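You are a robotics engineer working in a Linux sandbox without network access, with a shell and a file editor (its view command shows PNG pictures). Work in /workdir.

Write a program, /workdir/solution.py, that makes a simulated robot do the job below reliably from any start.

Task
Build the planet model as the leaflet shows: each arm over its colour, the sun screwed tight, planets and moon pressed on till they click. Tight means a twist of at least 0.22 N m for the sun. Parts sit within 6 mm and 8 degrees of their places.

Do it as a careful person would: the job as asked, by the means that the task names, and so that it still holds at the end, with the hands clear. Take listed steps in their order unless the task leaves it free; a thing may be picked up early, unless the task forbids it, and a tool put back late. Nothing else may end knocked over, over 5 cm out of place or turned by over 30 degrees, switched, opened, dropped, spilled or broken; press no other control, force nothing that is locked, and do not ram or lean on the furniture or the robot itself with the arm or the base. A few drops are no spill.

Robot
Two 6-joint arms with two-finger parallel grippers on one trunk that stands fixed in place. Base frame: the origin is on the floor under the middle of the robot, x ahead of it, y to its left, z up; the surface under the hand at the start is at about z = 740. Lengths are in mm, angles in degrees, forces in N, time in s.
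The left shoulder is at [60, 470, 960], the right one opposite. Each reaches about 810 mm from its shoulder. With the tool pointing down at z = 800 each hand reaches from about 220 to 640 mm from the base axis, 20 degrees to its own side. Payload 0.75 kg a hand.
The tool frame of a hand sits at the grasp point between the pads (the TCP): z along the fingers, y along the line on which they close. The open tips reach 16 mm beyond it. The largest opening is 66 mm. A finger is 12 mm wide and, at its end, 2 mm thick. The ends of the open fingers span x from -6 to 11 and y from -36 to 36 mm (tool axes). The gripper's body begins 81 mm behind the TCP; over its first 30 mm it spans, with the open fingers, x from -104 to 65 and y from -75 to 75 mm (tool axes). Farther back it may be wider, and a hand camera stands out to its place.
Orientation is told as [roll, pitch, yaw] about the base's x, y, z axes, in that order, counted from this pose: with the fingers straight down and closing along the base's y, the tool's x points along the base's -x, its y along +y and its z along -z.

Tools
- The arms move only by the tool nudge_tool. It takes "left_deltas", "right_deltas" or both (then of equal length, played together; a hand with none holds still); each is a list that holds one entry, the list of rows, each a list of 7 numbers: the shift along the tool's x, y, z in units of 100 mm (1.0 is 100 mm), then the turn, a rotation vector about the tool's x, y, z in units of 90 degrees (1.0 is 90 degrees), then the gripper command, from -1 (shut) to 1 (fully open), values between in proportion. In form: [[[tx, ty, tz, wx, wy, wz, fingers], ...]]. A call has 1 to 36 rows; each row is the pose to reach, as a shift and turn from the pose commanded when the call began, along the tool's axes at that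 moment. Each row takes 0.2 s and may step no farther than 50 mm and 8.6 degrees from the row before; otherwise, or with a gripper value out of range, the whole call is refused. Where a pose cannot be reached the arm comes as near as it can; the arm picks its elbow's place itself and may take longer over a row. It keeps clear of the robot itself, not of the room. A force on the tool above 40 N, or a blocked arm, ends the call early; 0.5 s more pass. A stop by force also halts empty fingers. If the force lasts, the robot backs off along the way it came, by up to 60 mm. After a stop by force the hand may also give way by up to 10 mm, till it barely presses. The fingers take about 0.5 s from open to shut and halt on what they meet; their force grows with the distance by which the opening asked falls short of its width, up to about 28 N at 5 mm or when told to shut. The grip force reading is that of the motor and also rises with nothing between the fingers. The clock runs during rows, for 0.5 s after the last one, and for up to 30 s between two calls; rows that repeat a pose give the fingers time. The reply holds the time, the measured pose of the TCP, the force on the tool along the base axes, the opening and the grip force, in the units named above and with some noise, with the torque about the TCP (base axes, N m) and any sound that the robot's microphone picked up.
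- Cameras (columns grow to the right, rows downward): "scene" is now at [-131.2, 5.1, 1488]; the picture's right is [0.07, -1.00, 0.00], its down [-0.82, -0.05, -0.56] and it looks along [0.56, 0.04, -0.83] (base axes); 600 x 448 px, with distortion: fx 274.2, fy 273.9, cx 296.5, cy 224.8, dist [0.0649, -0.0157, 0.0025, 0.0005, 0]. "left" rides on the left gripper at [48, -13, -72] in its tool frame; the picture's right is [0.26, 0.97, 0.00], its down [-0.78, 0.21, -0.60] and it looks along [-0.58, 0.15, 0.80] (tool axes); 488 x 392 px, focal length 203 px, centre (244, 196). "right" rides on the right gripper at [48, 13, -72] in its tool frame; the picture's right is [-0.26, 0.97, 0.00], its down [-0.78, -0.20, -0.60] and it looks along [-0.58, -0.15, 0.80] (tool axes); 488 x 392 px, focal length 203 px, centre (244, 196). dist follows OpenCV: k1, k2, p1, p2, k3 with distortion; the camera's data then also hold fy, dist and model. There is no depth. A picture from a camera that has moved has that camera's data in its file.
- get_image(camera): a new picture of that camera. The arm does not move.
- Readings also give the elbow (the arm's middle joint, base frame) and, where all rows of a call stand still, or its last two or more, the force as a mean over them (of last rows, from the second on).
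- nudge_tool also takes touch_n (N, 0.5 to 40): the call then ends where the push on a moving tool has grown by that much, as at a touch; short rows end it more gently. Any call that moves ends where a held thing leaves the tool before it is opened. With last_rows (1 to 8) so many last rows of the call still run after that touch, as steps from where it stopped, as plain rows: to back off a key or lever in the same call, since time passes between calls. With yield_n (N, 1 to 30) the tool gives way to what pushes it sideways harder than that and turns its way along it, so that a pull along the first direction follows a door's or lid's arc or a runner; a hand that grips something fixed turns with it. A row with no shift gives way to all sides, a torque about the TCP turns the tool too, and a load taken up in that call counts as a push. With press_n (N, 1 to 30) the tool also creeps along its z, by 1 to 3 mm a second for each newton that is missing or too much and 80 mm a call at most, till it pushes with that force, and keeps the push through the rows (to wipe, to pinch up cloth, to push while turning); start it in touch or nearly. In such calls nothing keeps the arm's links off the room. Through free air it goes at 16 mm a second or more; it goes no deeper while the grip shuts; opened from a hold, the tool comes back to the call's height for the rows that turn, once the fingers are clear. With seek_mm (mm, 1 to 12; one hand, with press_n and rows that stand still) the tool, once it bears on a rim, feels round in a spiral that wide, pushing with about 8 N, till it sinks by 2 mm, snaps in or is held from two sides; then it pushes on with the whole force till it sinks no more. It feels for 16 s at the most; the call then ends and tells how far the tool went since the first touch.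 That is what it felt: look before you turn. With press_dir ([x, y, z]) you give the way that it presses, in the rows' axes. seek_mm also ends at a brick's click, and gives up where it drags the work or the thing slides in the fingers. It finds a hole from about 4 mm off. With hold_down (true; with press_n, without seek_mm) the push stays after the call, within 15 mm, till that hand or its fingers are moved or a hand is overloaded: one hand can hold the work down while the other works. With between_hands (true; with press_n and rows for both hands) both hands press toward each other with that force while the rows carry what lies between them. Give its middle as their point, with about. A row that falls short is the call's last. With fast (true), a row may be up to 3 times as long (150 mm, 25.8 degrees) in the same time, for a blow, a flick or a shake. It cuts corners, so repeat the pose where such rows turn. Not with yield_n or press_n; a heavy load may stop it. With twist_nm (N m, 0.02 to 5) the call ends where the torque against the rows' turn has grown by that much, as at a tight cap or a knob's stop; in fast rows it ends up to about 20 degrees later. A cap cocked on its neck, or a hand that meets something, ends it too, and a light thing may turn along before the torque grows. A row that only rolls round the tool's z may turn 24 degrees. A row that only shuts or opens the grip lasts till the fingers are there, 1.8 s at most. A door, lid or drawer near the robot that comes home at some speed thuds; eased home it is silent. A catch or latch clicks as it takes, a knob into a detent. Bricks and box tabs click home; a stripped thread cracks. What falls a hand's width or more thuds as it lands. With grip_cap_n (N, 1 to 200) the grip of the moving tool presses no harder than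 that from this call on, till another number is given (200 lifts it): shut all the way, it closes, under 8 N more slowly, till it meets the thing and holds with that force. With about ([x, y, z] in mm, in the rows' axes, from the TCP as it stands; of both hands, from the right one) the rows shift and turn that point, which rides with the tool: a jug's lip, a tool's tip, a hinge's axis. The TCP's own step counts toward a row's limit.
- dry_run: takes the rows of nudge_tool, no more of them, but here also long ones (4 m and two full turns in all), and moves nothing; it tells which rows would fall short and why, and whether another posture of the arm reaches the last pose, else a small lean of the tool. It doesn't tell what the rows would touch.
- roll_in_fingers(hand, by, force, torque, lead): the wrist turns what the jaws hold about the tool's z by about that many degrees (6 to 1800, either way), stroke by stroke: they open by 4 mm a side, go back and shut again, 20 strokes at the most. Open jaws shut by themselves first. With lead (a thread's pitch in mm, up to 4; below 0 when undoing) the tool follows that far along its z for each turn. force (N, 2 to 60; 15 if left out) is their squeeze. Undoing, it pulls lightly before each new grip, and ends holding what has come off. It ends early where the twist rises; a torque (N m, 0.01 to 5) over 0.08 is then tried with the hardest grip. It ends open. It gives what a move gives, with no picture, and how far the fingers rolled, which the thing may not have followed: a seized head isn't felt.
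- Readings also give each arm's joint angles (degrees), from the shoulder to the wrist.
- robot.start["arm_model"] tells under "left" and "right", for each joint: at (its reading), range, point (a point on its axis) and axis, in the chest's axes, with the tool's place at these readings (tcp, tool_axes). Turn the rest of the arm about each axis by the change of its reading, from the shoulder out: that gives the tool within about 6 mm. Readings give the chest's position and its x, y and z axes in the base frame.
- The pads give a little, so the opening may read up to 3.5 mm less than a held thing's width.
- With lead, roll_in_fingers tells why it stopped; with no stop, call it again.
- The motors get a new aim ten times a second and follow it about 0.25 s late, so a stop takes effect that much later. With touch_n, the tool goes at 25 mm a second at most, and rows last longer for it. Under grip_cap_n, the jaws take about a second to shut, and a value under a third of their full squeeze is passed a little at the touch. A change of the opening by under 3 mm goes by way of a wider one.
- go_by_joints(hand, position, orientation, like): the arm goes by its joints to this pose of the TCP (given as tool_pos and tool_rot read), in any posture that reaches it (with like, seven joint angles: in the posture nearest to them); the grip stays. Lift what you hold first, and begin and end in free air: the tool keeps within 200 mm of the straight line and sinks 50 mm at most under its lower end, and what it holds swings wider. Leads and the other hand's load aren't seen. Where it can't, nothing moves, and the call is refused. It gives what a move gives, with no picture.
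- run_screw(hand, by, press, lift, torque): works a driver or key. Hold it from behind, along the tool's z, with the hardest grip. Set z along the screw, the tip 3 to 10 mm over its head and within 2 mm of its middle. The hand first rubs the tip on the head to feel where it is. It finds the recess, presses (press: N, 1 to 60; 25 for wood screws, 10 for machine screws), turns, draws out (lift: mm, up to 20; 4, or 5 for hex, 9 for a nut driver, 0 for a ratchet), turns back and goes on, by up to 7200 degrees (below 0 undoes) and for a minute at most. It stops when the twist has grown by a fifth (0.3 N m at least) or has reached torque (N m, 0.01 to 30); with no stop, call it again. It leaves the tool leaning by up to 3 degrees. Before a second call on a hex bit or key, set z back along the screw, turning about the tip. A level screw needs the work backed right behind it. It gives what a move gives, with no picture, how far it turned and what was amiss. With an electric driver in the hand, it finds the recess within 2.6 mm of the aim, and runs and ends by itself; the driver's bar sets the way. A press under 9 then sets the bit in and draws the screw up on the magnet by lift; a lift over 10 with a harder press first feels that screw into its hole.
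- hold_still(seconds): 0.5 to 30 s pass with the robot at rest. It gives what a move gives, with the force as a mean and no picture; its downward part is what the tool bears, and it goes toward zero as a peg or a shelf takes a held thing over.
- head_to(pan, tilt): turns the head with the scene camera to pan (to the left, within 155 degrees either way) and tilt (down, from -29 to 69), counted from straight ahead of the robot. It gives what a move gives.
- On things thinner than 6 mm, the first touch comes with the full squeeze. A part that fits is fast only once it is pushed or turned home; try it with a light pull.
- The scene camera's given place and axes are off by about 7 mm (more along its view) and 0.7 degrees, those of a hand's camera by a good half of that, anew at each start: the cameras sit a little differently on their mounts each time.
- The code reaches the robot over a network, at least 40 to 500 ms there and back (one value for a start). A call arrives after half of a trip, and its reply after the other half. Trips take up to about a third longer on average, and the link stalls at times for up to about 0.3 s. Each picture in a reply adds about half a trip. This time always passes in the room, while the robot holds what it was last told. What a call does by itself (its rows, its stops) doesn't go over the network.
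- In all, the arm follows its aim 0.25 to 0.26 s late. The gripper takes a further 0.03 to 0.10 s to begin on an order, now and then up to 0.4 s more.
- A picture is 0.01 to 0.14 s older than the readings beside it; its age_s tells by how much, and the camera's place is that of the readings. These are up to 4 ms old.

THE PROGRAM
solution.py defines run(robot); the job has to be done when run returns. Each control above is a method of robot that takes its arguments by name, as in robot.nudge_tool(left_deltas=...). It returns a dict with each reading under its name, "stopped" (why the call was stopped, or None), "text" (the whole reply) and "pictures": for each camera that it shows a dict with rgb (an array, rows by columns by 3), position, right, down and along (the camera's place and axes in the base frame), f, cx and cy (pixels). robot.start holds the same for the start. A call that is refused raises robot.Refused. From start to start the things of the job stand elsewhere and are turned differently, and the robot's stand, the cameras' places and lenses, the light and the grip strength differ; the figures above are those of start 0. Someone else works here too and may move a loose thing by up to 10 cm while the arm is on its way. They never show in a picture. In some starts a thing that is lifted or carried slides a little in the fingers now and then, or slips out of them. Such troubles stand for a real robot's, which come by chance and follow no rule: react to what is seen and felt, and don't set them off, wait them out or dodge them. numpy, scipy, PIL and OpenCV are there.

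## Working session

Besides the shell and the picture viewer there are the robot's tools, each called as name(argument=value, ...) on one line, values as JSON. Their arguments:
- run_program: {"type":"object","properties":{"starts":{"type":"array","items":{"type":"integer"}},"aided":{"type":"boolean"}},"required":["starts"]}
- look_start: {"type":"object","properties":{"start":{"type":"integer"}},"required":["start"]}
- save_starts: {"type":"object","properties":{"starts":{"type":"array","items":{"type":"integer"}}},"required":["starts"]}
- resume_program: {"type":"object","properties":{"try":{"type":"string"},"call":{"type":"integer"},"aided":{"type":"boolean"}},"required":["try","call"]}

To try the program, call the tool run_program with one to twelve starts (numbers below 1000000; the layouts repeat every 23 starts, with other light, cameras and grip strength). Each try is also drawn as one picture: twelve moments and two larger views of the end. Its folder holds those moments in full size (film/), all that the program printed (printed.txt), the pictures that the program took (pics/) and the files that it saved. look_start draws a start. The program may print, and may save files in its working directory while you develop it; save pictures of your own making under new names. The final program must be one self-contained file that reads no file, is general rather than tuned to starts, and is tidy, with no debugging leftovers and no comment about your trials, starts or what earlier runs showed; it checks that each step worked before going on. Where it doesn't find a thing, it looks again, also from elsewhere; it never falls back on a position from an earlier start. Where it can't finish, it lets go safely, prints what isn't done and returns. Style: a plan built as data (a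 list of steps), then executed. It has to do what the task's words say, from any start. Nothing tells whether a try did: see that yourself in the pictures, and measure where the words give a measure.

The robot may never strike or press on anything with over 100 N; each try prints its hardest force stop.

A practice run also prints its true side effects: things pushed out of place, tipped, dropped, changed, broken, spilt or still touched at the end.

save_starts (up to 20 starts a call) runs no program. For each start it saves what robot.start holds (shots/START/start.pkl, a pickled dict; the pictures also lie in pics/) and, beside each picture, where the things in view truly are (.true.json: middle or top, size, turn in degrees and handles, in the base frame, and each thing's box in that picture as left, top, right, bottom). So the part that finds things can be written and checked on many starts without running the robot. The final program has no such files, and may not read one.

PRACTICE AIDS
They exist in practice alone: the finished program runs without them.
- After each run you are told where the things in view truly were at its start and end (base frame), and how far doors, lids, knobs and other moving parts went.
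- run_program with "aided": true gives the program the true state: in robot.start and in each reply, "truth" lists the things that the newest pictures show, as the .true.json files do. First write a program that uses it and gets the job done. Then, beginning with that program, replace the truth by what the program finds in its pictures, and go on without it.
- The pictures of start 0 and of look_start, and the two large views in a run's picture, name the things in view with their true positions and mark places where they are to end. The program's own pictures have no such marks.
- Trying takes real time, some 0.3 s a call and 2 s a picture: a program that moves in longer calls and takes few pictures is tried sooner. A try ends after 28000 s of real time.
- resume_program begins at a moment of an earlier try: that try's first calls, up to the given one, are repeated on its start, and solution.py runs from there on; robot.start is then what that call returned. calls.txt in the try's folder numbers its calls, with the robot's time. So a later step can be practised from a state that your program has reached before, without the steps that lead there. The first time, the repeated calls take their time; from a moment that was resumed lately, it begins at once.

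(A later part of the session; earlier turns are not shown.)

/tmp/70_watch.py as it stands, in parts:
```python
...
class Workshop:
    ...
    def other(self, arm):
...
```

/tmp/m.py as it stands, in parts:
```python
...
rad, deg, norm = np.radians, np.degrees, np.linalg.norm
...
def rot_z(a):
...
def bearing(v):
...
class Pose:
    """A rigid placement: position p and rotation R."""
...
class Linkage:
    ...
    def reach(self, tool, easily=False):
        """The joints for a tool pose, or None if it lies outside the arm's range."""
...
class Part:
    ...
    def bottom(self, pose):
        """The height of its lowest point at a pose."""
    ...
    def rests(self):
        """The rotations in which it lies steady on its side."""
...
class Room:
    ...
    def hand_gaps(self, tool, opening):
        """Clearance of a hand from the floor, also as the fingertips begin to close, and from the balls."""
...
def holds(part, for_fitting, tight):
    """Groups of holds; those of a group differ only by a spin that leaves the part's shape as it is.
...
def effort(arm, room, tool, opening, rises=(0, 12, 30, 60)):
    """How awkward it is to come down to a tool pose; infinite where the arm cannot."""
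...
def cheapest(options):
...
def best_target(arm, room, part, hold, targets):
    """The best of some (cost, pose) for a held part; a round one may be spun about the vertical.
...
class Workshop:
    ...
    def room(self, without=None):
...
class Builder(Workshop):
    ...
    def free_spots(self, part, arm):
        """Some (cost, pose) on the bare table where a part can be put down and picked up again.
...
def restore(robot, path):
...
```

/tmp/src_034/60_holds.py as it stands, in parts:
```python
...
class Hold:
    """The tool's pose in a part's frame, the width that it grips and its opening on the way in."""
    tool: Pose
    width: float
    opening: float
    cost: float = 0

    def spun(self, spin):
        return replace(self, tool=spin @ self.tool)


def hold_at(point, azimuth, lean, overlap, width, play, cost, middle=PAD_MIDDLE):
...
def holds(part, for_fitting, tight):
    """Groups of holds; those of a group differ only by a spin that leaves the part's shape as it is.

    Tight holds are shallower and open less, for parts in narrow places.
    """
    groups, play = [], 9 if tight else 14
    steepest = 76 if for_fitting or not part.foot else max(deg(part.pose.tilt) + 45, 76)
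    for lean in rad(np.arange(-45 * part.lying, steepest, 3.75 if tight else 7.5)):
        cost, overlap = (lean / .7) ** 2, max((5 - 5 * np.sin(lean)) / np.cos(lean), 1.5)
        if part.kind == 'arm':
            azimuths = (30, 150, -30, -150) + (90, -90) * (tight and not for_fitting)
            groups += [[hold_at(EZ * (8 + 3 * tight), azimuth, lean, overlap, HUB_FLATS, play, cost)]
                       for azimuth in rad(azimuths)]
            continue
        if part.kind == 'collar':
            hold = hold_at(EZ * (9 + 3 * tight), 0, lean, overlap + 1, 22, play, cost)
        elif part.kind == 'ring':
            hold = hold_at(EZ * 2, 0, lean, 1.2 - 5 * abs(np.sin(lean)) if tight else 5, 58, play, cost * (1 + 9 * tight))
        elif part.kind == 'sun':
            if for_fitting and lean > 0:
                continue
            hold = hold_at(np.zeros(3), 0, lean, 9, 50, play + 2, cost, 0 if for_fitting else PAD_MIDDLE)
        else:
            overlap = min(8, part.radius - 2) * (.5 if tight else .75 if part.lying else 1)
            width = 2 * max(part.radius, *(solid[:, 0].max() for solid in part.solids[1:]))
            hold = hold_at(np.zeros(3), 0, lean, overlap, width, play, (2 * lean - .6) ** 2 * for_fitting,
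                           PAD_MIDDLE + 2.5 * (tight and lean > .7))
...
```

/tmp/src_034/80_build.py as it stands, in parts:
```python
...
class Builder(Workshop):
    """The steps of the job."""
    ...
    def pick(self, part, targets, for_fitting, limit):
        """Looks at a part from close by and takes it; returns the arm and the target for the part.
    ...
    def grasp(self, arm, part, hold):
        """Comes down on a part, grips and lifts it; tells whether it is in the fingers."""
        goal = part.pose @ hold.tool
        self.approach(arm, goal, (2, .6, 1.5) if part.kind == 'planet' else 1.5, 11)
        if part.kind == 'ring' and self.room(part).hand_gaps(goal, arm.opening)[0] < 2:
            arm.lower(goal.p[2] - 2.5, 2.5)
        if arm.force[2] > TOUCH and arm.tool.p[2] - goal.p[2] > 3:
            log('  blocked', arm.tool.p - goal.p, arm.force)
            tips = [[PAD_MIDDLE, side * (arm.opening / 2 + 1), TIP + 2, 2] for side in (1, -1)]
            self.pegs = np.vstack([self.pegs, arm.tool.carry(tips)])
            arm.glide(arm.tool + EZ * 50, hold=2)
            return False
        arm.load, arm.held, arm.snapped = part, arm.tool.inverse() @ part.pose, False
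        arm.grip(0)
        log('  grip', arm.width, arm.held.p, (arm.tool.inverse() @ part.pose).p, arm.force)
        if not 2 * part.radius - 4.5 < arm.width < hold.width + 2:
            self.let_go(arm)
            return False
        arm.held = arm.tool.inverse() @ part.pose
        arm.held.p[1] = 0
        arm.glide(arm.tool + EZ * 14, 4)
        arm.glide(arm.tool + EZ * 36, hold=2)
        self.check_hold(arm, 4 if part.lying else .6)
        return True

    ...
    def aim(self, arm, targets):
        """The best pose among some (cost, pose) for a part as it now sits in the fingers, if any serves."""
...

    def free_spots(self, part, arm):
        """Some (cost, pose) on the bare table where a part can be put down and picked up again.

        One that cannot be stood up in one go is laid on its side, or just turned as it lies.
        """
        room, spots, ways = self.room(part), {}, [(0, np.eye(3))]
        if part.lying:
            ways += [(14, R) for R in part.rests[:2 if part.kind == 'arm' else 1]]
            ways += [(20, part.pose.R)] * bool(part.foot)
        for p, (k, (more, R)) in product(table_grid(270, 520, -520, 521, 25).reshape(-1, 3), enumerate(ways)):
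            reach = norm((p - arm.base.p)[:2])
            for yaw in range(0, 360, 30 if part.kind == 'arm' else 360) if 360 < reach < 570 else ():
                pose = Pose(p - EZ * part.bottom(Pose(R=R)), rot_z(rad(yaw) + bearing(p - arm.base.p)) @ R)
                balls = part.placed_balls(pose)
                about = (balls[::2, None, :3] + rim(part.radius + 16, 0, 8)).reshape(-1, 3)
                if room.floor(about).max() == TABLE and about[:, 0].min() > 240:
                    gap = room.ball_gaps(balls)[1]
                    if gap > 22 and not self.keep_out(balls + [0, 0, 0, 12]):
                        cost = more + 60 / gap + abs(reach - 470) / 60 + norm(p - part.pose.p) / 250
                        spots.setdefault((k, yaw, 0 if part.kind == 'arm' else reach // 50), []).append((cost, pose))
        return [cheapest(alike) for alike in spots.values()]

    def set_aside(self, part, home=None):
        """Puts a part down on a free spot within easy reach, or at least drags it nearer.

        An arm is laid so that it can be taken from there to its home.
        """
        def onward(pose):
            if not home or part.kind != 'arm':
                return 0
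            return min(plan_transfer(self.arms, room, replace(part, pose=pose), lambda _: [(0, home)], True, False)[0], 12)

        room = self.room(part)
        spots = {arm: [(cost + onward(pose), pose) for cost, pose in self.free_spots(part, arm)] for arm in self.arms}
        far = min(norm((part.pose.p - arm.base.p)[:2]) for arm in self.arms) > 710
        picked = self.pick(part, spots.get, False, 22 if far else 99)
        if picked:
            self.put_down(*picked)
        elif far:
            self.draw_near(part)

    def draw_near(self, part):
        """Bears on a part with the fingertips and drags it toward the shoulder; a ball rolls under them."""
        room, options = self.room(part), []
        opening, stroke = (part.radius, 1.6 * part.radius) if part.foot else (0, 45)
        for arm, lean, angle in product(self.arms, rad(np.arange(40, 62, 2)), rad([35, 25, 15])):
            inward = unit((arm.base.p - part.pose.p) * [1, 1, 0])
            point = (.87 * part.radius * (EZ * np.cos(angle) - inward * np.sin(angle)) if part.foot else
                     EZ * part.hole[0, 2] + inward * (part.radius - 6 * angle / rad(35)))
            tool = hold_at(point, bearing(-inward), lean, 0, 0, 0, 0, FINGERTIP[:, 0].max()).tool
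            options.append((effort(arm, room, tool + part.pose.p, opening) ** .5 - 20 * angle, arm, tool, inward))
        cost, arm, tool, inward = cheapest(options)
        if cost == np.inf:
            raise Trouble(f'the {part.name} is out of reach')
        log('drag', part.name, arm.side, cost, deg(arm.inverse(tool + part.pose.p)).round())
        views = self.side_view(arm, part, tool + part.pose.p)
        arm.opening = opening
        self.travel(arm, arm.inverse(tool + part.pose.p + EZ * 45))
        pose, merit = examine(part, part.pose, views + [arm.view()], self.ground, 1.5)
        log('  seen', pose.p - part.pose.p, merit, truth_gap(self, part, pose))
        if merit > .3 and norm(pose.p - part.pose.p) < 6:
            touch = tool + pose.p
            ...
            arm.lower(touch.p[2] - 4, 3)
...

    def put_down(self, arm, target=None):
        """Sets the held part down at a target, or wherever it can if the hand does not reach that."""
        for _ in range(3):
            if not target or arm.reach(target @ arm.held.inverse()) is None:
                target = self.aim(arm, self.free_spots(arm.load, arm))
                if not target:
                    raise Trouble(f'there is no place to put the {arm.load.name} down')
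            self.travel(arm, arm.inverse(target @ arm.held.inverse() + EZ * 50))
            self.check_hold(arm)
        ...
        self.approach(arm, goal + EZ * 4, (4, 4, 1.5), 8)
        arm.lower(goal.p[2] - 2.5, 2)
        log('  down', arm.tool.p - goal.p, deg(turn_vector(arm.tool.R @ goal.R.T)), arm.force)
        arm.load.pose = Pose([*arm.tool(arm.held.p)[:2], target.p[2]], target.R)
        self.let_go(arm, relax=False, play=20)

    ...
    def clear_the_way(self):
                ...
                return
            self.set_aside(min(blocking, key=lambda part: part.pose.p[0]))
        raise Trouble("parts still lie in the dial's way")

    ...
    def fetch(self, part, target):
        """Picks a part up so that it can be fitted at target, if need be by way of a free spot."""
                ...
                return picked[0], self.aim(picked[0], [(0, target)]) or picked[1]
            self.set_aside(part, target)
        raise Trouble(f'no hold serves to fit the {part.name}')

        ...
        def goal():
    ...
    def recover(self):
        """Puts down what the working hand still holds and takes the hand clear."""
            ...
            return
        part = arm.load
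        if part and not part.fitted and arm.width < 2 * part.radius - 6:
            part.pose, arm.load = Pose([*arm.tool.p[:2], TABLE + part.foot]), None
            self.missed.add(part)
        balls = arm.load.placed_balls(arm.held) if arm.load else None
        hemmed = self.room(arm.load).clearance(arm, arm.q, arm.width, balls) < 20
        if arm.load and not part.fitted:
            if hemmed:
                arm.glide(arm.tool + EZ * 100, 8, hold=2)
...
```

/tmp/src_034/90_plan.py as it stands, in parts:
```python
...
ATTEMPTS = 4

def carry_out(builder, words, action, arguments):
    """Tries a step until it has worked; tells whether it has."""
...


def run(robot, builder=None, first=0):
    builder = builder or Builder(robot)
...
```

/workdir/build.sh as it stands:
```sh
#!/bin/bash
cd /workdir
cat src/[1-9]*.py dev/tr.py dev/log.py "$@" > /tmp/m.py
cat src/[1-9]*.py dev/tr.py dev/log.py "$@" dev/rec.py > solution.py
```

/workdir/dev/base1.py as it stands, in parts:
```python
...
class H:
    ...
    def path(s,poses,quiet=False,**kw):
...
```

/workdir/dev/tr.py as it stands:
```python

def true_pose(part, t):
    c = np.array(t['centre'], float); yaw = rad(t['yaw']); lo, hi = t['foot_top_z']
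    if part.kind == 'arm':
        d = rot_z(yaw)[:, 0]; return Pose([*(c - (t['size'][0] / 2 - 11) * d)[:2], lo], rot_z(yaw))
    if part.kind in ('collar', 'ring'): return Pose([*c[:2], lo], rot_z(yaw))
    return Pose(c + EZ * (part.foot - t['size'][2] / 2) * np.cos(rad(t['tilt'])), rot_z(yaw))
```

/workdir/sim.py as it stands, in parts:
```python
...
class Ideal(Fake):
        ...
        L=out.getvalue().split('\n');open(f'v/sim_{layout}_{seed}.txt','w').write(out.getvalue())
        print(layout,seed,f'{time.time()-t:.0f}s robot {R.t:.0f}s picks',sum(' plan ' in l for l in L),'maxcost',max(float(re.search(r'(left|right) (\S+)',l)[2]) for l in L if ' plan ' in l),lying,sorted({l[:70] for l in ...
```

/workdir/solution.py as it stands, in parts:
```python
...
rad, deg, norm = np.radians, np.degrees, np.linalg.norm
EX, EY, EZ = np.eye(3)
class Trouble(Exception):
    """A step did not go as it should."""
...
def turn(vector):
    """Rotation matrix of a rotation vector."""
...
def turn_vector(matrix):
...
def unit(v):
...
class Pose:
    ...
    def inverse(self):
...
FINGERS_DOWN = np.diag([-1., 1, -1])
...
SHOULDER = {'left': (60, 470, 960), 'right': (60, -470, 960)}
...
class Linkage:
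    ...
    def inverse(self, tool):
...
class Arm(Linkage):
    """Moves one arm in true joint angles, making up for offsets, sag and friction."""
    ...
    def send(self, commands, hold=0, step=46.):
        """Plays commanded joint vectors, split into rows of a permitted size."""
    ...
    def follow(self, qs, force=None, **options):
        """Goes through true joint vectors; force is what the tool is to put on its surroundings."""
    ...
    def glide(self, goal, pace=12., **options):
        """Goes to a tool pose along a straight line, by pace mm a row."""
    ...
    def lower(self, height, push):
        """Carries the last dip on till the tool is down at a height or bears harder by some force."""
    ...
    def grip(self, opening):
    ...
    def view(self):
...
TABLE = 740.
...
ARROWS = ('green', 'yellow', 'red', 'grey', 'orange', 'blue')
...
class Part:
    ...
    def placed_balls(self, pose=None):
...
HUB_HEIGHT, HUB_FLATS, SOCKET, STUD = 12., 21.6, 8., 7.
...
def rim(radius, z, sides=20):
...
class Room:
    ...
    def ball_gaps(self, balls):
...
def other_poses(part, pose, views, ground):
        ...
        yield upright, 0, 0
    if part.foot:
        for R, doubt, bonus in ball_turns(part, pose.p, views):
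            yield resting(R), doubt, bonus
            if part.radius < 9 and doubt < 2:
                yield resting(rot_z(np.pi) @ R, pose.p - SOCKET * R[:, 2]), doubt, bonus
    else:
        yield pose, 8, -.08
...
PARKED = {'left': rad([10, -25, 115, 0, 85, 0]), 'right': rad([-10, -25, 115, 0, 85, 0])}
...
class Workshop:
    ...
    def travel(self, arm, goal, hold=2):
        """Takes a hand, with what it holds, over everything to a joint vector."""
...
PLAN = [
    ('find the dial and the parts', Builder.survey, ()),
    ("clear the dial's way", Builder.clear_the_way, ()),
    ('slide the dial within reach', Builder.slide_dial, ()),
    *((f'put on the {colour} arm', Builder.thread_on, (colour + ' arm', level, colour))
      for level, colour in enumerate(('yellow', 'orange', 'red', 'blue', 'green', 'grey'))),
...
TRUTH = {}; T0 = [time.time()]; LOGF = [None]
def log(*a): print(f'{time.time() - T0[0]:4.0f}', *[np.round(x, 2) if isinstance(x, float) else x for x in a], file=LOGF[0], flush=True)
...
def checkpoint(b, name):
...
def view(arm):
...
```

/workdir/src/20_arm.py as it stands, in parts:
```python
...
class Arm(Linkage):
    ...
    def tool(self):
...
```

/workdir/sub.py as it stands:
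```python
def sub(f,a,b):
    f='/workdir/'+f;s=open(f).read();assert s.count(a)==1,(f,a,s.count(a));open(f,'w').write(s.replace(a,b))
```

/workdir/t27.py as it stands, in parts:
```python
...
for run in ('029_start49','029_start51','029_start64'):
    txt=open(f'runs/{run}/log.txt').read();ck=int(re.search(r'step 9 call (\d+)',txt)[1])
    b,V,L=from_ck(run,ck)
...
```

```bash
cd /workdir; F='   dip\|twist\|lower\|stroke'; sed -n '/JOB blue arm/,/RESULT grey arm/p' runs/034_start112/log.txt | grep -v "$F" | cut -c1-190;  sed -n '/JOB orange arm/,/RESULT orange arm/p;/JOB brass/,/RESULT brass/p' runs/034_start113/log.txt | grep -v "$F" | cut -c1-190; echo; sed -n '/JOB red planet/,/DROPPED red/p' runs/034_start108/log.txt | cut -c1-190; sed -n '/step 1/,/step 2/p' runs/034_start112/log.txt | grep -v "$F" | cut -c1-190
```

```text
2181 JOB blue arm
2181 plan blue arm left 7.7 [-29.  41.  88. -15.  60. 129.] [-38.  59.  52. -16.  71. 101.] lean 15
2193   seen [-0.4  0.6  0.3] [-0.1  0. ] 0.88 [err [-1.3  1.2  0.5] tilt 0]
2197   grip 21.0 [ 4.3 -0.6 21.6] [ 4.6  0.6 20.5] [-3.7  1.6  3.3]
2203   held [0.1 0.  0. ] [-0.2  0.8  0. ] 0.9 [err [-0.9  2.   0.8] tilt 0] mine 0
2215 DROPPED blue arm 14 ([535.0, 32.0, 749.0], 90)
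2216   held [0. 0. 0.] [0. 0. 0.] 0 [err [-12.2  50.4 180.4] tilt 90] mine 14
2218   held [-1.7 -0.2 -4.1] [ 0.1 -6.7 -0.4] 0.14 [err [-11.5  49.7  63.3] tilt 90] mine 6
2231   down [-0.1  0.2 -2.8] [ 0.3 -0.4 -0.5] [ 2.6 -2.6  0.4]
2235 CHECKPOINT dropped blue arm call 831
2235 plan blue arm left 1.7 [-46.  49.  73.  11.  46. -40.] [-57.  42.  80.  -8.  44.  27.] lean 15
2241 missed blue arm [err [-10.3  50.4   8. ] tilt 90]
2241   seen [ 8.5 -6.5  0.1] [16.8  0. ] 0.08 [err [-1.8 43.9  8.1] tilt 90]
2244 missed blue arm [err [-10.3  50.4   8. ] tilt 90]
2246 missed blue arm [err [-10.3  50.4   8. ] tilt 90]
2249 missed blue arm [err [-10.3  50.4   8. ] tilt 90]
2252 missed blue arm [err [-10.3  50.4   8. ] tilt 90]
2255 missed blue arm [err [-10.3  50.4   8. ] tilt 90]
2257 missed blue arm [err [-10.3  50.4   8. ] tilt 90]
2258 found blue arm [477.   71.4 752.9] [ 4.4 90.1] 0.86 [err [-3.4 41.5 21. ] tilt 90]
2266 TROUBLE no hold serves to fit the blue arm call 845
2274 TROUBLE no hold serves to fit the blue arm call 845
2274 RESULT blue arm False
2274 JOB grey arm
2275 plan grey arm left 3.4 [-38.  48.  74.   0.  58.  -0.] [-37.  48.  73.   0.  58.  -0.] lean 0
2293   seen [-0.1 -0.8 -0.4] [-7.6  7.8] 0.87 [err [-1.3 -0.2 -0.4] tilt 0]
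2301   grip 21.5 [ 2.4  0.1 19.2] [ 2.5 -1.1 19.2] [-0.8  2.7  5.6]
2308   held [-0.1  0.1 -0.1] [-0.1  0.3  0.4] 0.63 [err [-0.9 -0.6  0.6] tilt 3] mine 7
2321 DROPPED grey arm 13 ([498.0, 197.0, 752.0], 98)
2322   held [ 0.1 -1.3  0.3] [ 0.   1.3 -0. ] 0.08 [err [-10.6 -31.6 177.5] tilt 98] mine 14
2326   held [0. 0. 0.] [0. 0. 0.] 0 [err [ -8.5 -56.6  57.4] tilt 98] mine 0
2343   down [-0.8  0.  -2.9] [ 0.2 -0.7 -1.1] [ 1.3 -0.8  8.8]
2347 CHECKPOINT dropped grey arm call 875
2348 plan grey arm left 1.6 [-39.  50.  69.   0.  61. -90.] [-60.  50.  61.   0.  69.  80.] lean 0
2351 missed grey arm [err [-17.1 -55.2   8. ] tilt 99]
2351   seen [0. 0. 0.] [20.4  0. ] 0.0 [err [-17.1 -55.2   8. ] tilt 99]
2355 missed grey arm [err [-17.1 -55.2   8. ] tilt 99]
2358 missed grey arm [err [-17.1 -55.2   8. ] tilt 99]
2361 missed grey arm [err [-17.1 -55.2   8. ] tilt 99]
2364 missed grey arm [err [-17.1 -55.2   8. ] tilt 99]
2370 found grey arm [504.  168.4 754.1] [43.8 90.2] 0.55 [err [ 17.5 -17.   22.2] tilt 99]
2380 TROUBLE no hold serves to fit the grey arm call 889
2390 TROUBLE no hold serves to fit the grey arm call 889
2390 RESULT grey arm False
1835 JOB orange arm
1835 plan orange arm left 6.0 [-40.  42.  83.   0.  54. 108.] [-40.  32. 106.   0.  42. -30.] lean 0
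1848   seen [0.8 0.4 0.1] [0.4 0. ] 0.95 [err [-2.5  1.6  1. ] tilt 0]
1858   grip 20.9 [ 2.7 -0.6 18.5] [ 2.1 -0.2 18.4] [0.6 0.2 5.7]
1863   held [0.5 0.  0.3] [-0.1 -0.  -0.2] 0.85 [err [-2.1  0.8  1.1] tilt 0] mine 0
1876 DROPPED orange arm 18 ([377.0, 291.0, 749.0], 90)
1877   held [0.8 1.4 0.2] [ 0.  -0.2 -0. ] 0.06 [err [-53.  -38.8 180.9] tilt 90] mine 18
1880   held [-0.9  0.  -0.4] [-0.   0.3  0. ] 0 [err [-77.6 -42.6  58.2] tilt 90] mine 0
1891   down [ 1.1 -2.7  3.8] [-0.6 -0.7 -1.2] [-2.9 -1.6 10.7]
1895 CHECKPOINT dropped orange arm call 635
1895 plan orange arm left 2.4 [-35.  31. 110. -22.  43. 114.] [-65.  49.  65.  17.  63. -86.] lean 15
1899 missed orange arm [err [-78.1 -45.    8.1] tilt 90]
1899   seen [0. 0. 0.] [77.1  0. ] 0.0 [err [-78.1 -45.    8.1] tilt 90]
1902 missed orange arm [err [-78.1 -45.    8.1] tilt 90]
1905 missed orange arm [err [-78.1 -45.    8.1] tilt 90]
1908 missed orange arm [err [-78.1 -45.    8.1] tilt 90]
1910 missed orange arm [err [-78.1 -45.    8.1] tilt 90]
1912 missed orange arm [err [-78.1 -45.    8.1] tilt 90]
1915 found orange arm [387.7 219.7 751.9] [129.9  90.1] 0.88 [err [-36.8 -27.4  20. ] tilt 90]
1924 TROUBLE no hold serves to fit the orange arm call 649
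1933 TROUBLE no hold serves to fit the orange arm call 649
1933 RESULT orange arm False
2203 JOB brass collar
2220 found yellow arm [475.9 122.9 750.1] [-136.1    8. ] 0.46 [err [135.6 130.5 -10.9] tilt 3]
2220 plan brass collar left 7.6 [-24.  66.  42.   7.  43. -13.] [-29.  39.  99. -36.  56. 128.] lean 30
2232   seen [-0.2 -0.6 -0.8] [0. 0.] 0.86 [err [-2.8  4.  -0.2] tilt 0]
2240   grip 19.5 [ 7.7  0.  21.2] [ 7.9  0.5 21. ] [-7.3  3.6  1.5]
2246   held [-0.  -0.1  0.1] [ 0.   1.3 -0. ] 0.82 [err [-3.2  4.2  0.4] tilt 2] mine 3
2263 DROPPED brass collar 69 ([368.0, 188.0, 750.0], 90)
2264   held [0. 0. 0.] [0. 0. 0.] 0 [err [ -3.4 -11.9 128.1] tilt 90] mine 70
2270   held [-1.6 -0.9 -0.6] [-0.1 -0.1  0. ] 0.11 [err [ 69.3 308.7  49. ] tilt 90] mine 2
2279   down [ 1.2 -3.  -2.6] [-1.2  0.4 -0.8] [-3.7 -0.5  1.8]
2284 CHECKPOINT dropped brass collar call 832
2284 plan brass collar left 1.5 [  8.  28. 115. -12.  34.  72.] [-62.  47.  64.   8.  65. -64.] lean 8
2287 missed brass collar [err [ 74.1 310.3   4.1] tilt 90]
2287   seen [0. 0. 0.] [-54.7   0. ] 0.0 [err [ 74.1 310.3   4.1] tilt 90]
2291 missed brass collar [err [ 74.1 310.3   4.1] tilt 90]
2298 missed brass collar [err [ 74.1 310.3   4.1] tilt 90]
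2301 missed brass collar [err [ 74.1 310.3   4.1] tilt 90]
2304 missed brass collar [err [ 74.1 310.3   4.1] tilt 90]
2307 missed brass collar [err [ 74.1 310.3   4.1] tilt 90]
2371 found brass collar [370.7 199.7 749.8] [-11.1  90.5] 0.76 [err [-1.2  8.4 13.8] tilt 90]
2372 TROUBLE no hold serves to fit the brass collar call 879
2373 TROUBLE no hold serves to fit the brass collar call 879
2373 RESULT brass collar False

1000 JOB red planet
1000 plan red planet right 2.6 [-3. 35. 99.  0. 46. 30.] [-3. 35. 99.  0. 46. 30.] lean 0
1013   seen [-0.2  0.9  0.6] [-108.    0.] 0.86 [err [ 1.7 -0.   1.1] tilt 0]
1015    dip [3.7 4.8 3. ]
1018    dip [ 1.1 -1.6  1.4]
1021    dip [-0.3 -0.3 -0.2]
1023   grip 15.3 [ 2.6  0.1 10. ] [2.2 0.4 9.5] [1.4 0.6 5.7]
1029   held [ 0.1 -0.   0.1] [ 0.1 -0.5  0. ] 0.56 [err [1.9 0.2 1. ] tilt 2] mine 1
1039 TROUBLE the right arm stopped early (stopped in row 1 (right hand): the force on the tool passed its limit at 40 N (the readings are from after the stop); the commanded pose is now the 
1049   held [0. 0. 0.] [0. 0. 0.] 0 [err [ -3.5  -2.3 110.7] tilt 75] mine 42
1069   held [0. 0. 0.] [0. 0. 0.] 0 [err [-1.3 -2.5 61. ] tilt 75] mine 0
1075    dip [ 2.1 -0.1  1.5]
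1078    dip [ 0.3  1.2 -1.2]
1081      lower 4.43 [-2.3 -0.5  1. ] False
1083      lower 2.12 [-1.9  0.3  1.1] False
1085      lower -0.69 [-0.4  0.8  1.9] False
1085   down [ 0.2  0.1 -3.2] [ 0.8 -0.2 -1.1] [-0.4  0.8  1.9]
1091 plan red planet right 2.4 [-3. 35. 99.  0. 46. 30.] [-3. 35. 99.  0. 46. 30.] lean 0
1097   seen [ 1.1  6.2 -8.1] [-129.4   76. ] 0.78 [err [-0.3  3.2  0.2] tilt 75]
1097 plan red planet right 6.6 [ 11.  33. 113. -58.  34. 121.] [ 17.  42. 102. -56.  58. -44.] lean 45
1107   seen [ 0.4 -0.6  0.5] [-129.8   75.6] 0.85 [err [0.1 2.6 0.8] tilt 75]
1111    dip [-0.6  1.9 -1.1]
1114    dip [ 0.7  0.8 -0.9]
1117    dip [-1.1 -1.4  0. ]
1120    dip [ 1.1 -0.5  0. ]
1122   grip 15.3 [ 2.1  0.4 12.8] [ 3.1  0.2 11.8] [-4.7  0.   5.4]
1129   held [-3.  -0.  -1.7] [ 0.2  0.  -0.3] 0.53 [err [0.5 2.8 0.3] tilt 76] mine 75
1160 DROPPED red planet 44 ([485.0, -492.0, 747.0], 75)
 697 CHECKPOINT step 1 call 170
 697 slide left 1.0 [-47.  60.  46.  25.  43. -41.] [-68.  36.  92.  52.  37. -88.]
 710   dial 58 [0.3 0.  0. ] 0.06
 738   slid 9.8 [-3.  -2.3  0.9] [ 9.9 -5.9 -2.3]
 750   dial 53 [0.5 0.2 0. ] -0.76
 892 calibrated 28 [0.7 0.7 0.8 0.9] [378.5  50.  760.5] 10.57
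 892 TROUBLE the dial is not at its site call 217
 892 slide left 1.0 [-53.  44.  69.   0.  67.  26.] [-59.  49.  59.   0.  72.  21.]
 910   dial 149 [-0.   0.1  0. ] -0.02
 921   slid 9.8 [-7.4 -4.3 -0.1] [-3.3 13.7 -1.5]
 931   dial 139 [0.6 0.7 0. ] -0.37
1080 calibrated 42 [0.7 0.7 0.8 1. ] [338.   -3.2 760.5] 10.21
1080 CHECKPOINT step 2 call 266
```

```bash
cd /workdir; ./build.sh; cat rp.py; cat > t56.py <<'E'
import sys;sys.path[:0]=['/tmp','dev'];import m;from m import *;from fake import Fake
import glob
def load(run,ck):
    b=restore(None,f'runs/{run}/ck_{ck}.pkl');return b
def why(arm,room,tool,opening):
    q=arm.reach(tool)
    if q is None: return 'reach'
    f,t=room.hand_gaps(tool,opening)
    if f<.5: return 'floor'
    if t<1.5: return 'things'
    e=effort(arm,room,tool,opening)
    return 'rise' if e==np.inf else 'ok'
from collections import Counter
if __name__=='__main__':
  for run,ck,name,p,yaw,R in (('034_start112',831,'blue arm',[477,71.4,752.9],4.4,0),('034_start112',831,'blue arm',[477,71.4,752.9],4.4,1),('034_start113',635,'orange arm',[387.7,219.7,751.9],129.9,0),('034_start113',635,'orange arm',[387.7,219.7,751.9],129.9,1),('034_start113',832,'brass collar',[370.7,199.7,749.8],-11,0)):
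    b=load(run,ck);part=b.parts[name];part.pose=Pose(p,rot_z(rad(yaw))@part.rests[R]);room=b.room(part)
    print(name,R,'floor',room.floor(part.pose.p),part.bottom(part.pose))
    for arm in b.arms:
        print(arm.side,len(b.free_spots(part,arm)),Counter(why(arm,room,part.pose@h.tool,h.opening) for g in holds(part,False,True) for h in g))
        for g in holds(part,False,True):
            c,h=cheapest((effort(arm,room,part.pose@h.tool,h.opening),h) for h in g)
            if c<np.inf: print('   ',round(deg(np.arccos(-h.tool.R[2,2]))),round(deg(bearing(h.tool.R[:,1]))),round(c,1),best_target(arm,room,part,h,b.free_spots(part,arm))[0])
E
python3 t56.py
```

```text
# replays a run through the current code, collecting what keep() is given
from ds import *
import io,contextlib
def replay_run(run,stop=None,quiet=True):
    kept=[];m.keep=lambda *a:kept.append(a)
    R=Replay(run,stop)
    class W:
        start=R.start;Refused=R.Refused
        def __getattr__(s,n):
            def call(**kw):
                r=getattr(R,n)(**kw);m.TRUTH.update({t['name']:t for t in r.get('truth') or []});return r
            return call
    with contextlib.redirect_stdout(io.StringIO()) if quiet else contextlib.nullcontext():
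        try: m.run(W())
        except (End,Trouble) as e: print('ended',repr(e),R.n)
    return kept
def drawn(v,part,poses,scale=1):
    im=v.raw[...,::-1].copy();im=cv2.resize(im,None,fx=scale,fy=scale,interpolation=cv2.INTER_CUBIC)
    for pose,c in zip(poses,((255,255,0),(255,0,255))):
        o=outline(v,part,pose)
        for u in v.project(pose(o[0])) if len(o[0]) else []: cv2.circle(im,tuple((((u+.5)*scale-.5)*8).astype(int).tolist()),7,c,-1,cv2.LINE_AA,3)
    return im
def from_ck(run,ck):
    "builder restored at a checkpoint, and the later calls' views"
    b=restore(None,glob.glob(f'/workdir/runs/{run}*/ck_{ck}.pkl')[0]);L=load(run);V={};arms={a.side:a for a in b.arms};T={}
    for i,(n,kw,r) in enumerate(L):
        if isinstance(r,str): continue
        T={**T,**things(r)}
        if n!='get_image':
            for a in b.arms: a.reply=r
        elif kw['camera']!='scene' and i>ck:
            a=arms[kw['camera']];pic=r['pictures'][a.side];V[i]=View(pic,a);V[i].T=T
    return b,V,L
blue arm 0 floor 740.0 740.0120175121684
left 24 Counter({'reach': 196, 'floor': 2})
right 13 Counter({'reach': 175, 'floor': 22, 'ok': 1})
    45 0 6.4 inf
blue arm 1 floor 740.0 740.0120175121684
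left 24 Counter({'reach': 116, 'floor': 72, 'things': 5, 'ok': 5})
    60 180 4.0 9.36141043293507
    64 180 1.8 16.182848086329663
    68 180 1.4 15.975380916790924
    71 180 1.2 15.864332344730421
    75 180 1.2 15.805245201162508
right 13 Counter({'reach': 198})
orange arm 0 floor 740.0 739.0665166539295
left 20 Counter({'reach': 142, 'floor': 56})
right 20 Counter({'reach': 198})
orange arm 1 floor 740.0 739.0665166539295
left 20 Counter({'floor': 97, 'reach': 90, 'things': 8, 'ok': 3})
    68 180 2.1 16.371012892657035
    71 180 1.2 16.009208339174975
    75 180 0.9 15.760803288604313
right 20 Counter({'reach': 198})
brass collar 0 floor 740.0 738.9354282534534
left 3 Counter({'reach': 702, 'floor': 74, 'things': 16})
right 6 Counter({'reach': 792})
```

```bash
cd /workdir; python3 - <<'E'
from sub import sub
f='src/60_holds.py'
sub(f,'''    """The tool's pose in a part's frame, the width that it grips and its opening on the way in."""
    tool: Pose
    width: float
    opening: float
    cost: float = 0
''','''    """The tool's pose in a part's frame, the width that it grips and its opening on the way in."""
    tool: Pose
    width: float
    opening: float
    cost: float = 0
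    deeper: float = 0       # how much farther down the fingers go, unless they touch the ground first
''')
sub(f,'''    steepest = 76 if for_fitting or not part.foot else max(deg(part.pose.tilt) + 45, 76)
''','''    steepest = 76 if for_fitting else max(deg(part.pose.tilt) + (12 if part.kind == 'arm' else 45), 76)
''')
sub(f,'''        cost, overlap = (lean / .7) ** 2, max((5 - 5 * np.sin(lean)) / np.cos(lean), 1.5)
''','''        cost, overlap = (lean / .7) ** 2, max(5 * np.tan(np.pi / 4 - abs(lean) / 2), 1.5)
        sideways = np.clip((lean - rad(60)) / rad(30), 0, 1.3) * part.lying
''')
sub(f,'''            groups += [[hold_at(EZ * (8 + 3 * tight), azimuth, lean, overlap, HUB_FLATS, play, cost)]
                       for azimuth in rad(azimuths)]
''','''            height = 8 + (3 + 1.5 * sideways) * tight
            groups += [[hold_at(EZ * height, azimuth, lean, overlap, HUB_FLATS, play, cost)]
                       for azimuth in rad(azimuths)]
''')
sub(f,'''            hold = hold_at(EZ * (9 + 3 * tight), 0, lean, overlap + 1, 22, play, cost)
''','''            hold = hold_at(EZ * (9 + (3 - 3 * sideways) * tight), 0, lean, overlap + 1 + sideways, 22, play, cost)
        elif part.kind == 'ring' and tight:
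            hold = replace(hold_at(EZ * 2.5, 0, lean, -5 * abs(np.sin(lean)), 58, play, 10 * cost), deeper=4.5)
''')
sub(f,'''            hold = hold_at(EZ * 2, 0, lean, 1.2 - 5 * abs(np.sin(lean)) if tight else 5, 58, play, cost * (1 + 9 * tight))
''','''            hold = hold_at(EZ * 2, 0, lean, 5, 58, play, cost)
''')
f='src/80_build.py'
sub(f,'''        if part.kind == 'ring' and self.room(part).hand_gaps(goal, arm.opening)[0] < 2:
            arm.lower(goal.p[2] - 2.5, 2.5)
''','''        if hold.deeper:
            arm.lower(goal.p[2] - hold.deeper, 2.5)
''')
sub(f,'''    def free_spots(self, part, arm):
        """Some (cost, pose) on the bare table where a part can be put down and picked up again.

        One that cannot be stood up in one go is laid on its side, or just turned as it lies.
        """
        room, spots, ways = self.room(part), {}, [(0, np.eye(3))]
        if part.lying:
            ways += [(14, R) for R in part.rests[:2 if part.kind == 'arm' else 1]]
            ways += [(20, part.pose.R)] * bool(part.foot)
''','''    def free_spots(self, part, arm):
        """Some (cost, pose) on the bare table where a part can be put down and picked up again.

        One that cannot be stood up in one go is laid on its side, or just turned as it lies or is held.
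        """
        room, spots, ways = self.room(part), {}, [(0, np.eye(3))]
        if part.lying:
            ways += [(14, R) for R in part.rests[:2 if part.kind == 'arm' else 1]]
            ways += [(20, part.pose.R)] * bool(part.foot)
        if part is arm.load:
            ways += [(40, FINGERS_DOWN @ arm.held.R)]
''')
sub(f,'''        for _ in range(3):
            if not target or arm.reach(target @ arm.held.inverse()) is None:
                target = self.aim(arm, self.free_spots(arm.load, arm))
                if not target:
                    raise Trouble(f'there is no place to put the {arm.load.name} down')
''','''        part = arm.load
        for _ in range(3):
            if not target or arm.reach(target @ arm.held.inverse()) is None:
                target = self.aim(arm, [(cost + 2 * rise, pose + EZ * rise)
                                        for cost, pose in self.free_spots(part, arm) for rise in (0, 5, 12)])
                if not target:
                    raise Trouble(f'there is no place to put the {part.name} down')
''')
sub(f,'''        arm.lower(goal.p[2] - 2.5, 2)
        log('  down', arm.tool.p - goal.p, deg(turn_vector(arm.tool.R @ goal.R.T)), arm.force)
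        arm.load.pose = Pose([*arm.tool(arm.held.p)[:2], target.p[2]], target.R)
''','''        rise = part.bottom(target) - TABLE
        arm.lower(goal.p[2] - rise - 2.5, 2)
        log('  down', arm.tool.p - goal.p, deg(turn_vector(arm.tool.R @ goal.R.T)), arm.force)
        part.pose = Pose([*arm.tool(arm.held.p)[:2], target.p[2] - rise], target.R)
''')
sub(f,'''    def set_aside(self, part, home=None):
        """Puts a part down on a free spot within easy reach, or at least drags it nearer.

        An arm is laid so that it can be taken from there to its home.
        """''','''    def set_aside(self, part, home=None):
        """Puts a part down on a free spot within easy reach; tells whether there was a hold for that.

        An arm is laid so that it can be taken from there to its home.
        """''')
sub(f,'''        far = min(norm((part.pose.p - arm.base.p)[:2]) for arm in self.arms) > 710
        picked = self.pick(part, spots.get, False, 22 if far else 99)
        if picked:
            self.put_down(*picked)
        elif far:
            self.draw_near(part)
''','''        picked = self.pick(part, spots.get, False, 22 if self.far(part) else 99)
        if picked:
            self.put_down(*picked)
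        return bool(picked)

    def far(self, part):
        return min(norm((part.pose.p - arm.base.p)[:2]) for arm in self.arms) > 710

    def rearrange(self, part, home=None):
        """Sets a part aside; failing that, a neighbour that hems it in; failing that, drags it."""
        def gap(other):
            balls = other.placed_balls()
            return (norm(balls[:, :2] - part.pose.p[:2], axis=1) - balls[:, 3]).min() - part.radius

        if not self.set_aside(part, home):
            others = [other for other in self.parts.values()
                      if other.pose and not other.fitted and other is not part and gap(other) < 40]
            if self.far(part) or not any(self.set_aside(other) for other in sorted(others, key=gap)):
                self.draw_near(part)
''')
sub(f,'''            self.set_aside(min(blocking''','''            self.rearrange(min(blocking''')
sub(f,'''            self.set_aside(part, target)
''','''            self.rearrange(part, target)
''')
sub(f,'''rad(np.arange(40, 62, 2)), rad([35, 25, 15])):''','''rad(np.arange(40 * self.far(part), 62, 2)), rad([35, 25, 15])):''')
f='src/90_plan.py'
s=open(f).read()
a=s.index('def carry_out');b=s.index('def run(')
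s=s[:a]+'''def attempt(builder, words, action, arguments=()):
    try:
        action(builder, *arguments)
    except Exception as trouble:
        print(f'While trying to {words}: {trouble}.')
        log('TROUBLE', trouble, 'call', builder.robot.n, '' if isinstance(trouble, Trouble) else 'EXC ' + __import__('traceback').format_exc())
        return False
    return True


def carry_out(builder, *step):
    """Tries a step until it has worked, freeing the hand in between; tells whether it has."""
    for _ in range(ATTEMPTS):
        if attempt(builder, *step):
            return True
        if not any(attempt(builder, 'free the hand', Builder.recover) for _ in range(ATTEMPTS)):
            break
    return False


'''+s[b:]
open(f,'w').write(s)
E
cat > t57.py <<'E'
# ideal stand-in: can a part that lies anywhere be brought into a hold for fitting?
import sys;from sim import *
def drag(b,part):
    arm=min(b.arms,key=lambda a:norm(a.base.p-part.pose.p));log('plan drag');part.pose=part.pose+unit((arm.base.p-part.pose.p)*[1,1,0])*45
m.Builder.draw_near=drag
kind=sys.argv[1]
for seed in eval(sys.argv[2]):
    rng=np.random.default_rng(seed);run=['034_start104','034_start107','034_start113','034_start115'][seed%4]
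    ck=[l.split()[-1] for l in open(f'runs/{run}/log.txt') if 'step 2' in l][0]
    R=Ideal(m,0);b=restore(R,f'runs/{run}/ck_{ck}.pkl');R.b=b;R.rng=rng;b.arms=[Arm(R,s) for s in SHOULDER];b.working=None
    for a in b.arms: a.follow([PARKED[a.side]]);a.view()
    part=rng.choice([p for p in b.parts.values() if p.kind==kind]);room=b.room(part);side=1 if kind in('arm','collar') else -1
    while 1:
        Q=rot_z(rng.uniform(0,7))@(part.rests[rng.integers(len(part.rests))] if part.rests else np.eye(3));p=np.array([rng.uniform(270,620),side*rng.uniform(-50,480),0]);g=b.ground(p)
        pose=Pose(p+EZ*(g-part.bottom(Pose(R=Q))),Q);balls=part.placed_balls(pose)
        if g<750 and np.all(room.floor(np.vstack([balls[:,:3],pose.p+rim(part.radius,0)]))<=g) and room.ball_gaps(balls)[1]>1: break
    part.pose=pose;out=io.StringIO();t=time.time();m.LOGF[0]=None
    home=b.dial@Pose(EZ*20,rot_z(ARROWS.index(part.paint)*np.pi/3)) if kind=='arm' else b.dial+EZ*80 if kind=='collar' else b.dial+EZ*135 if kind=='sun' else Pose(b.dial.p+[40,-60,127])
    with contextlib.redirect_stdout(out):
        try: b.fetch(part,home);res='ok'
        except Trouble as e: res=str(e)
    L=[l for l in out.getvalue().split('\n') if ' plan ' in l]
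    print(seed,part.name,pose.p.round(),'top',round(deg(bearing(pose.R[:,2]))),f'{time.time()-t:.0f}s',res,[' '.join(re.findall(r'(?:left|right) \S+|lean \d+|drag',l))+('' if part.name in l or 'drag' in l else ' other') for l in L],flush=True)
E
./build.sh; python3 dev/lint.py solution.py | grep -v "unused local"; (timeout 550 python3 t57.py arm "range(10)" > v/o1.txt 2>&1 &  timeout 550 python3 t57.py collar "range(10)" > v/o2.txt 2>&1; timeout 200 python3 t57.py ring "range(8)" >> v/o2.txt 2>&1; wait); cat v/o1.txt v/o2.txt
```

```text
unused globals ['_', 'field', 'heard', 'restore', 'truth_now']
unused methods []
0 grey arm [572. 237. 759.] top 160 12s ok ['left 4.1 lean 8 other', 'drag', 'drag', 'left 46.0 lean 64', 'left 17.9 lean 34', 'left 1.2 lean 0']
1 red arm [320. 453. 753.] top 111 2s ok ['left 13.4 lean 45', 'left 1.3 lean 0']
2 grey arm [555.  -1. 753.] top 30 10s ok ['drag', 'drag', 'right 36.1 lean 98', 'right 14.0 lean 38', 'right 1.3 lean 0']
3 green arm [550. 259. 759.] top 5 4s ok ['left 36.8 lean 79', 'left 12.4 lean 41', 'left 1.2 lean 0']
4 green arm [612.  -7. 753.] top -65 7s ok ['drag', 'drag', 'right 20.5 lean 60', 'right 3.3 lean 0']
5 green arm [292. 310. 753.] top -97 3s ok ['left 11.0 lean 34', 'left 1.2 lean 0']
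6 red arm [613. 388. 753.] top 71 13s no hold serves to fit the red arm ['drag', 'drag', 'drag', 'left 10.4 lean 23 other', 'drag', 'left 38.0 lean 86']
7 grey arm [541.  69. 753.] top 90 2s ok ['left 12.1 lean 41', 'left 1.1 lean 0']
8 green arm [423. 148. 753.] top -101 3s ok ['left 16.0 lean 52', 'left 1.3 lean 0']
9 red arm [368. 365. 753.] top -150 2s ok ['left 19.2 lean 56', 'left 2.0 lean 0']
0 brass collar [556. -49. 751.] top 15 3s ok ['right 23.4 lean 105', 'right 13.5 lean 52', 'right 1.2 lean 0']
1 brass collar [603.  26. 751.] top -155 1s ok ['right 8.1 lean 38', 'right 1.2 lean 0']
2 brass collar [374. 382. 751.] top 105 1s ok ['left 12.1 lean 38', 'left 1.4 lean 0']
3 brass collar [353. 375. 751.] top 34 2s ok ['left 13.9 lean 60', 'left 5.2 lean 38']
4 brass collar [449. 467. 751.] top 18 3s ok ['left 28.6 lean 109', 'left 9.3 lean 52', 'left 1.0 lean 0']
5 brass collar [553. 223. 757.] top -37 4s ok ['left 22.6 lean 90', 'left 10.1 lean 52', 'right 1.1 lean 8']
6 brass collar [390. 146. 751.] top -144 3s ok ['left 24.3 lean 105', 'left 11.8 lean 45', 'left 1.4 lean 0']
7 brass collar [584. 361. 757.] top -109 4s ok ['left 4.7 lean 0 other', 'left 23.9 lean 90', 'left 10.0 lean 45', 'left 5.2 lean 38']
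8 brass collar [616. 119. 751.] top 131 1s ok ['left 11.5 lean 52', 'left 1.3 lean 0']
9 brass collar [370. 270. 751.] top -11 3s ok ['left 18.2 lean 68', 'left 7.7 lean 45', 'right 1.1 lean 8']
0 planet ring [556.  49. 740.] top 0 0s ok ['left 6.8 lean 19']
1 planet ring [603. -26. 740.] top 0 0s ok ['right 12.4 lean 34']
2 planet ring [ 504. -174.  740.] top 0 1s ok ['right 4.6 lean 0']
3 planet ring [ 353. -375.  740.] top 0 0s ok ['right 5.2 lean 0']
4 planet ring [ 449. -467.  740.] top 0 0s ok ['right 4.8 lean 0']
5 planet ring [ 289. -153.  740.] top 0 1s ok ['right 4.8 lean 0']
6 planet ring [ 390. -146.  740.] top 0 1s ok ['right 4.6 lean 0']
7 planet ring [ 375. -413.  740.] top 0 0s ok ['right 5.0 lean 0']
```

```bash
cd /workdir; python3 - <<'E'
from sub import sub
f='src/80_build.py'
sub(f,'''            point = (.87 * part.radius * (EZ * np.cos(angle) - inward * np.sin(angle)) if part.foot else
                     EZ * part.hole[0, 2] + inward * (part.radius - 6 * angle / rad(35)))
''','''            if part.foot:
                point = .87 * part.radius * (EZ * np.cos(angle) - inward * np.sin(angle))
            else:
                hub = part.solids[0] @ part.pose.R.T
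                point = np.r_[hub.mean(0)[:2], hub[:, 2].max()] + inward * (part.radius - 10 * angle) * (not part.lying)
''')
E
cat > dev/t_drop.py <<'E'

def now(b, part):
    t = TRUTH.get(part.name); return (t['centre'], t['tilt']) if t else None
def drop(b, part, rng):
    spots = {arm: [(c + rng.uniform(0, 1.5), p) for c, p in b.free_spots(part, arm) if p.tilt < .1] for arm in b.arms}
    picked = b.pick(part, spots.get, False, 99)
    if not picked: raise Trouble('cannot pick for the drop')
    arm, spot = picked; room = b.room(part); edge = part.kind == 'ring' and rng.random() < .6
    for _ in range(4000):
        h, lo, hi = {'arm': (12, 40, 55), 'collar': (12, 65, 85), 'ring': (25, 0, 10)}.get(part.kind, (6, 35, 100))
        yaw = rot_z(rng.uniform(0, 7)); R = yaw @ turn(EX * rng.choice([-1, 1]) * rad(rng.uniform(lo, hi))) @ (rot_z(rng.uniform(0, 7)) if part.kind != 'arm' else np.eye(3))
        p = np.array([rng.uniform(290, 560), np.sign(arm.base.p[1]) * rng.uniform(80, 500), 0]); g = room.floor(p + rim(part.radius, 0))
        pose = Pose([*p[:2], g.max() + h - part.bottom(Pose(R=R))], R); balls = part.placed_balls(Pose([*p[:2], 750], R))
        if g.max() < 752 and (g.max() > g.min()) == edge and room.floor(balls).max() < 752 and room.ball_gaps(balls)[1] > 15 and effort(arm, room, pose @ arm.held.inverse(), 66) < 9: break
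    else: pose = spot + EZ * h
    b.travel(arm, arm.inverse(pose @ arm.held.inverse() + EZ * 40)); arm.glide(pose @ arm.held.inverse(), hold=2)
    arm.grip(min(arm.width + 25, 66)); arm.send([], hold=8); arm.glide(arm.tool + EZ * 100, hold=2); arm.grip(0); arm.view()
    log('DROPPED', part.name, round(deg(pose.tilt)), now(b, part))
    b.recover()
def virtual(b, name):
    part = b.parts[name]; home = Pose([340, 0, 790 if part.kind == 'arm' else 840 if part.kind == 'collar' else 887], rot_z(b.dial.yaw + ARROWS.index(part.paint) * np.pi / 3 if part.kind == 'arm' else 0))
    arm, target = b.fetch(part, b.dial @ Pose(EZ * 20, rot_z(ARROWS.index(part.paint) * np.pi / 3)) if part.kind == 'arm' else b.dial + EZ * 80 if part.kind == 'collar' else Pose(b.dial.p + [40, -60, 127]))
    log('READY', name, now(b, part))
    b.put_down(arm); arm.view(); log('STOOD', name, now(b, part))
def run(robot):
    b = Builder(robot); rng = np.random.default_rng(int(np.asarray(robot.start['pictures']['left']['rgb']).sum()))
    for k in range(3): carry_out(b, *PLAN[k]); checkpoint(b, f'step {k}')
    arms = [str(c) + ' arm' for c in rng.permutation(ARROWS)[:2]]
    globals()['ATTEMPTS'] = 2
    for name in [arms[0], 'planet ring', 'brass collar', arms[1]]:
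        log('JOB', name); carry_out(b, 'drop', drop, (b.parts[name], rng)); checkpoint(b, 'dropped ' + name)
        log('RESULT', name, carry_out(b, name, virtual, (name,)))
E
./build.sh; timeout 300 python3 t57.py planet "range(12)"; ./build.sh dev/t_drop.py; python3 dev/lint.py solution.py | grep -v "unused local";  cp -r src /tmp/src_035
```

```text
0 grey planet [ 589. -272.  754.] top -34 6s ok ['right 19.1 lean 83', 'right 12.8 lean 41', 'right 0.7 lean 8']
1 blue planet [ 320. -453.  751.] top 21 7s ok ['right 16.5 lean 68', 'right 5.8 lean 45', 'right 0.8 lean 8']
2 grey planet [555.   1. 748.] top 120 1s ok ['left 6.0 lean 38', 'left 1.4 lean 23']
3 grey planet [ 422. -204.  754.] top 38 1s ok ['right 5.5 lean 45', 'right 0.7 lean 8']
4 grey planet [612.   7. 748.] top -155 1s ok ['right 10.5 lean 35', 'right 0.5 lean 8']
5 green planet [ 450. -101.  750.] top -36 2s ok ['right 3.3 lean 30', 'right 0.7 lean 8']
6 blue planet [ 399. -148.  751.] top 138 3s ok ['right 2.8 lean 38', 'right 0.6 lean 8']
7 white moon [541. -69. 746.] top 0 5s ok ['right 16.2 lean 98', 'right 9.2 lean 45', 'right 0.8 lean 8']
8 grey planet [ 382. -368.  748.] top 36 18s no hold serves to fit the grey planet ['right 26.0 lean 116', 'right 17.4 lean 94', 'right 17.4 lean 94', 'right 17.4 lean 94', 'right 17.4 lean 94', 'right 17.4 lean 94', 'right 17.4 lean 94']
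9 red planet [ 590. -406.  754.] top -73 7s ok ['right 15.7 lean 90', 'right 7.3 lean 45', 'right 0.8 lean 8']
10 grey planet [560. -29. 748.] top 83 3s ok ['left 12.2 lean 33', 'left 1.4 lean 23']
11 yellow planet [481.  35. 758.] top -160 2s ok ['left 3.5 lean 30', 'left 0.5 lean 15']
unused globals ['_', 'field', 'heard', 'restore', 'truth_now']
unused methods []
```

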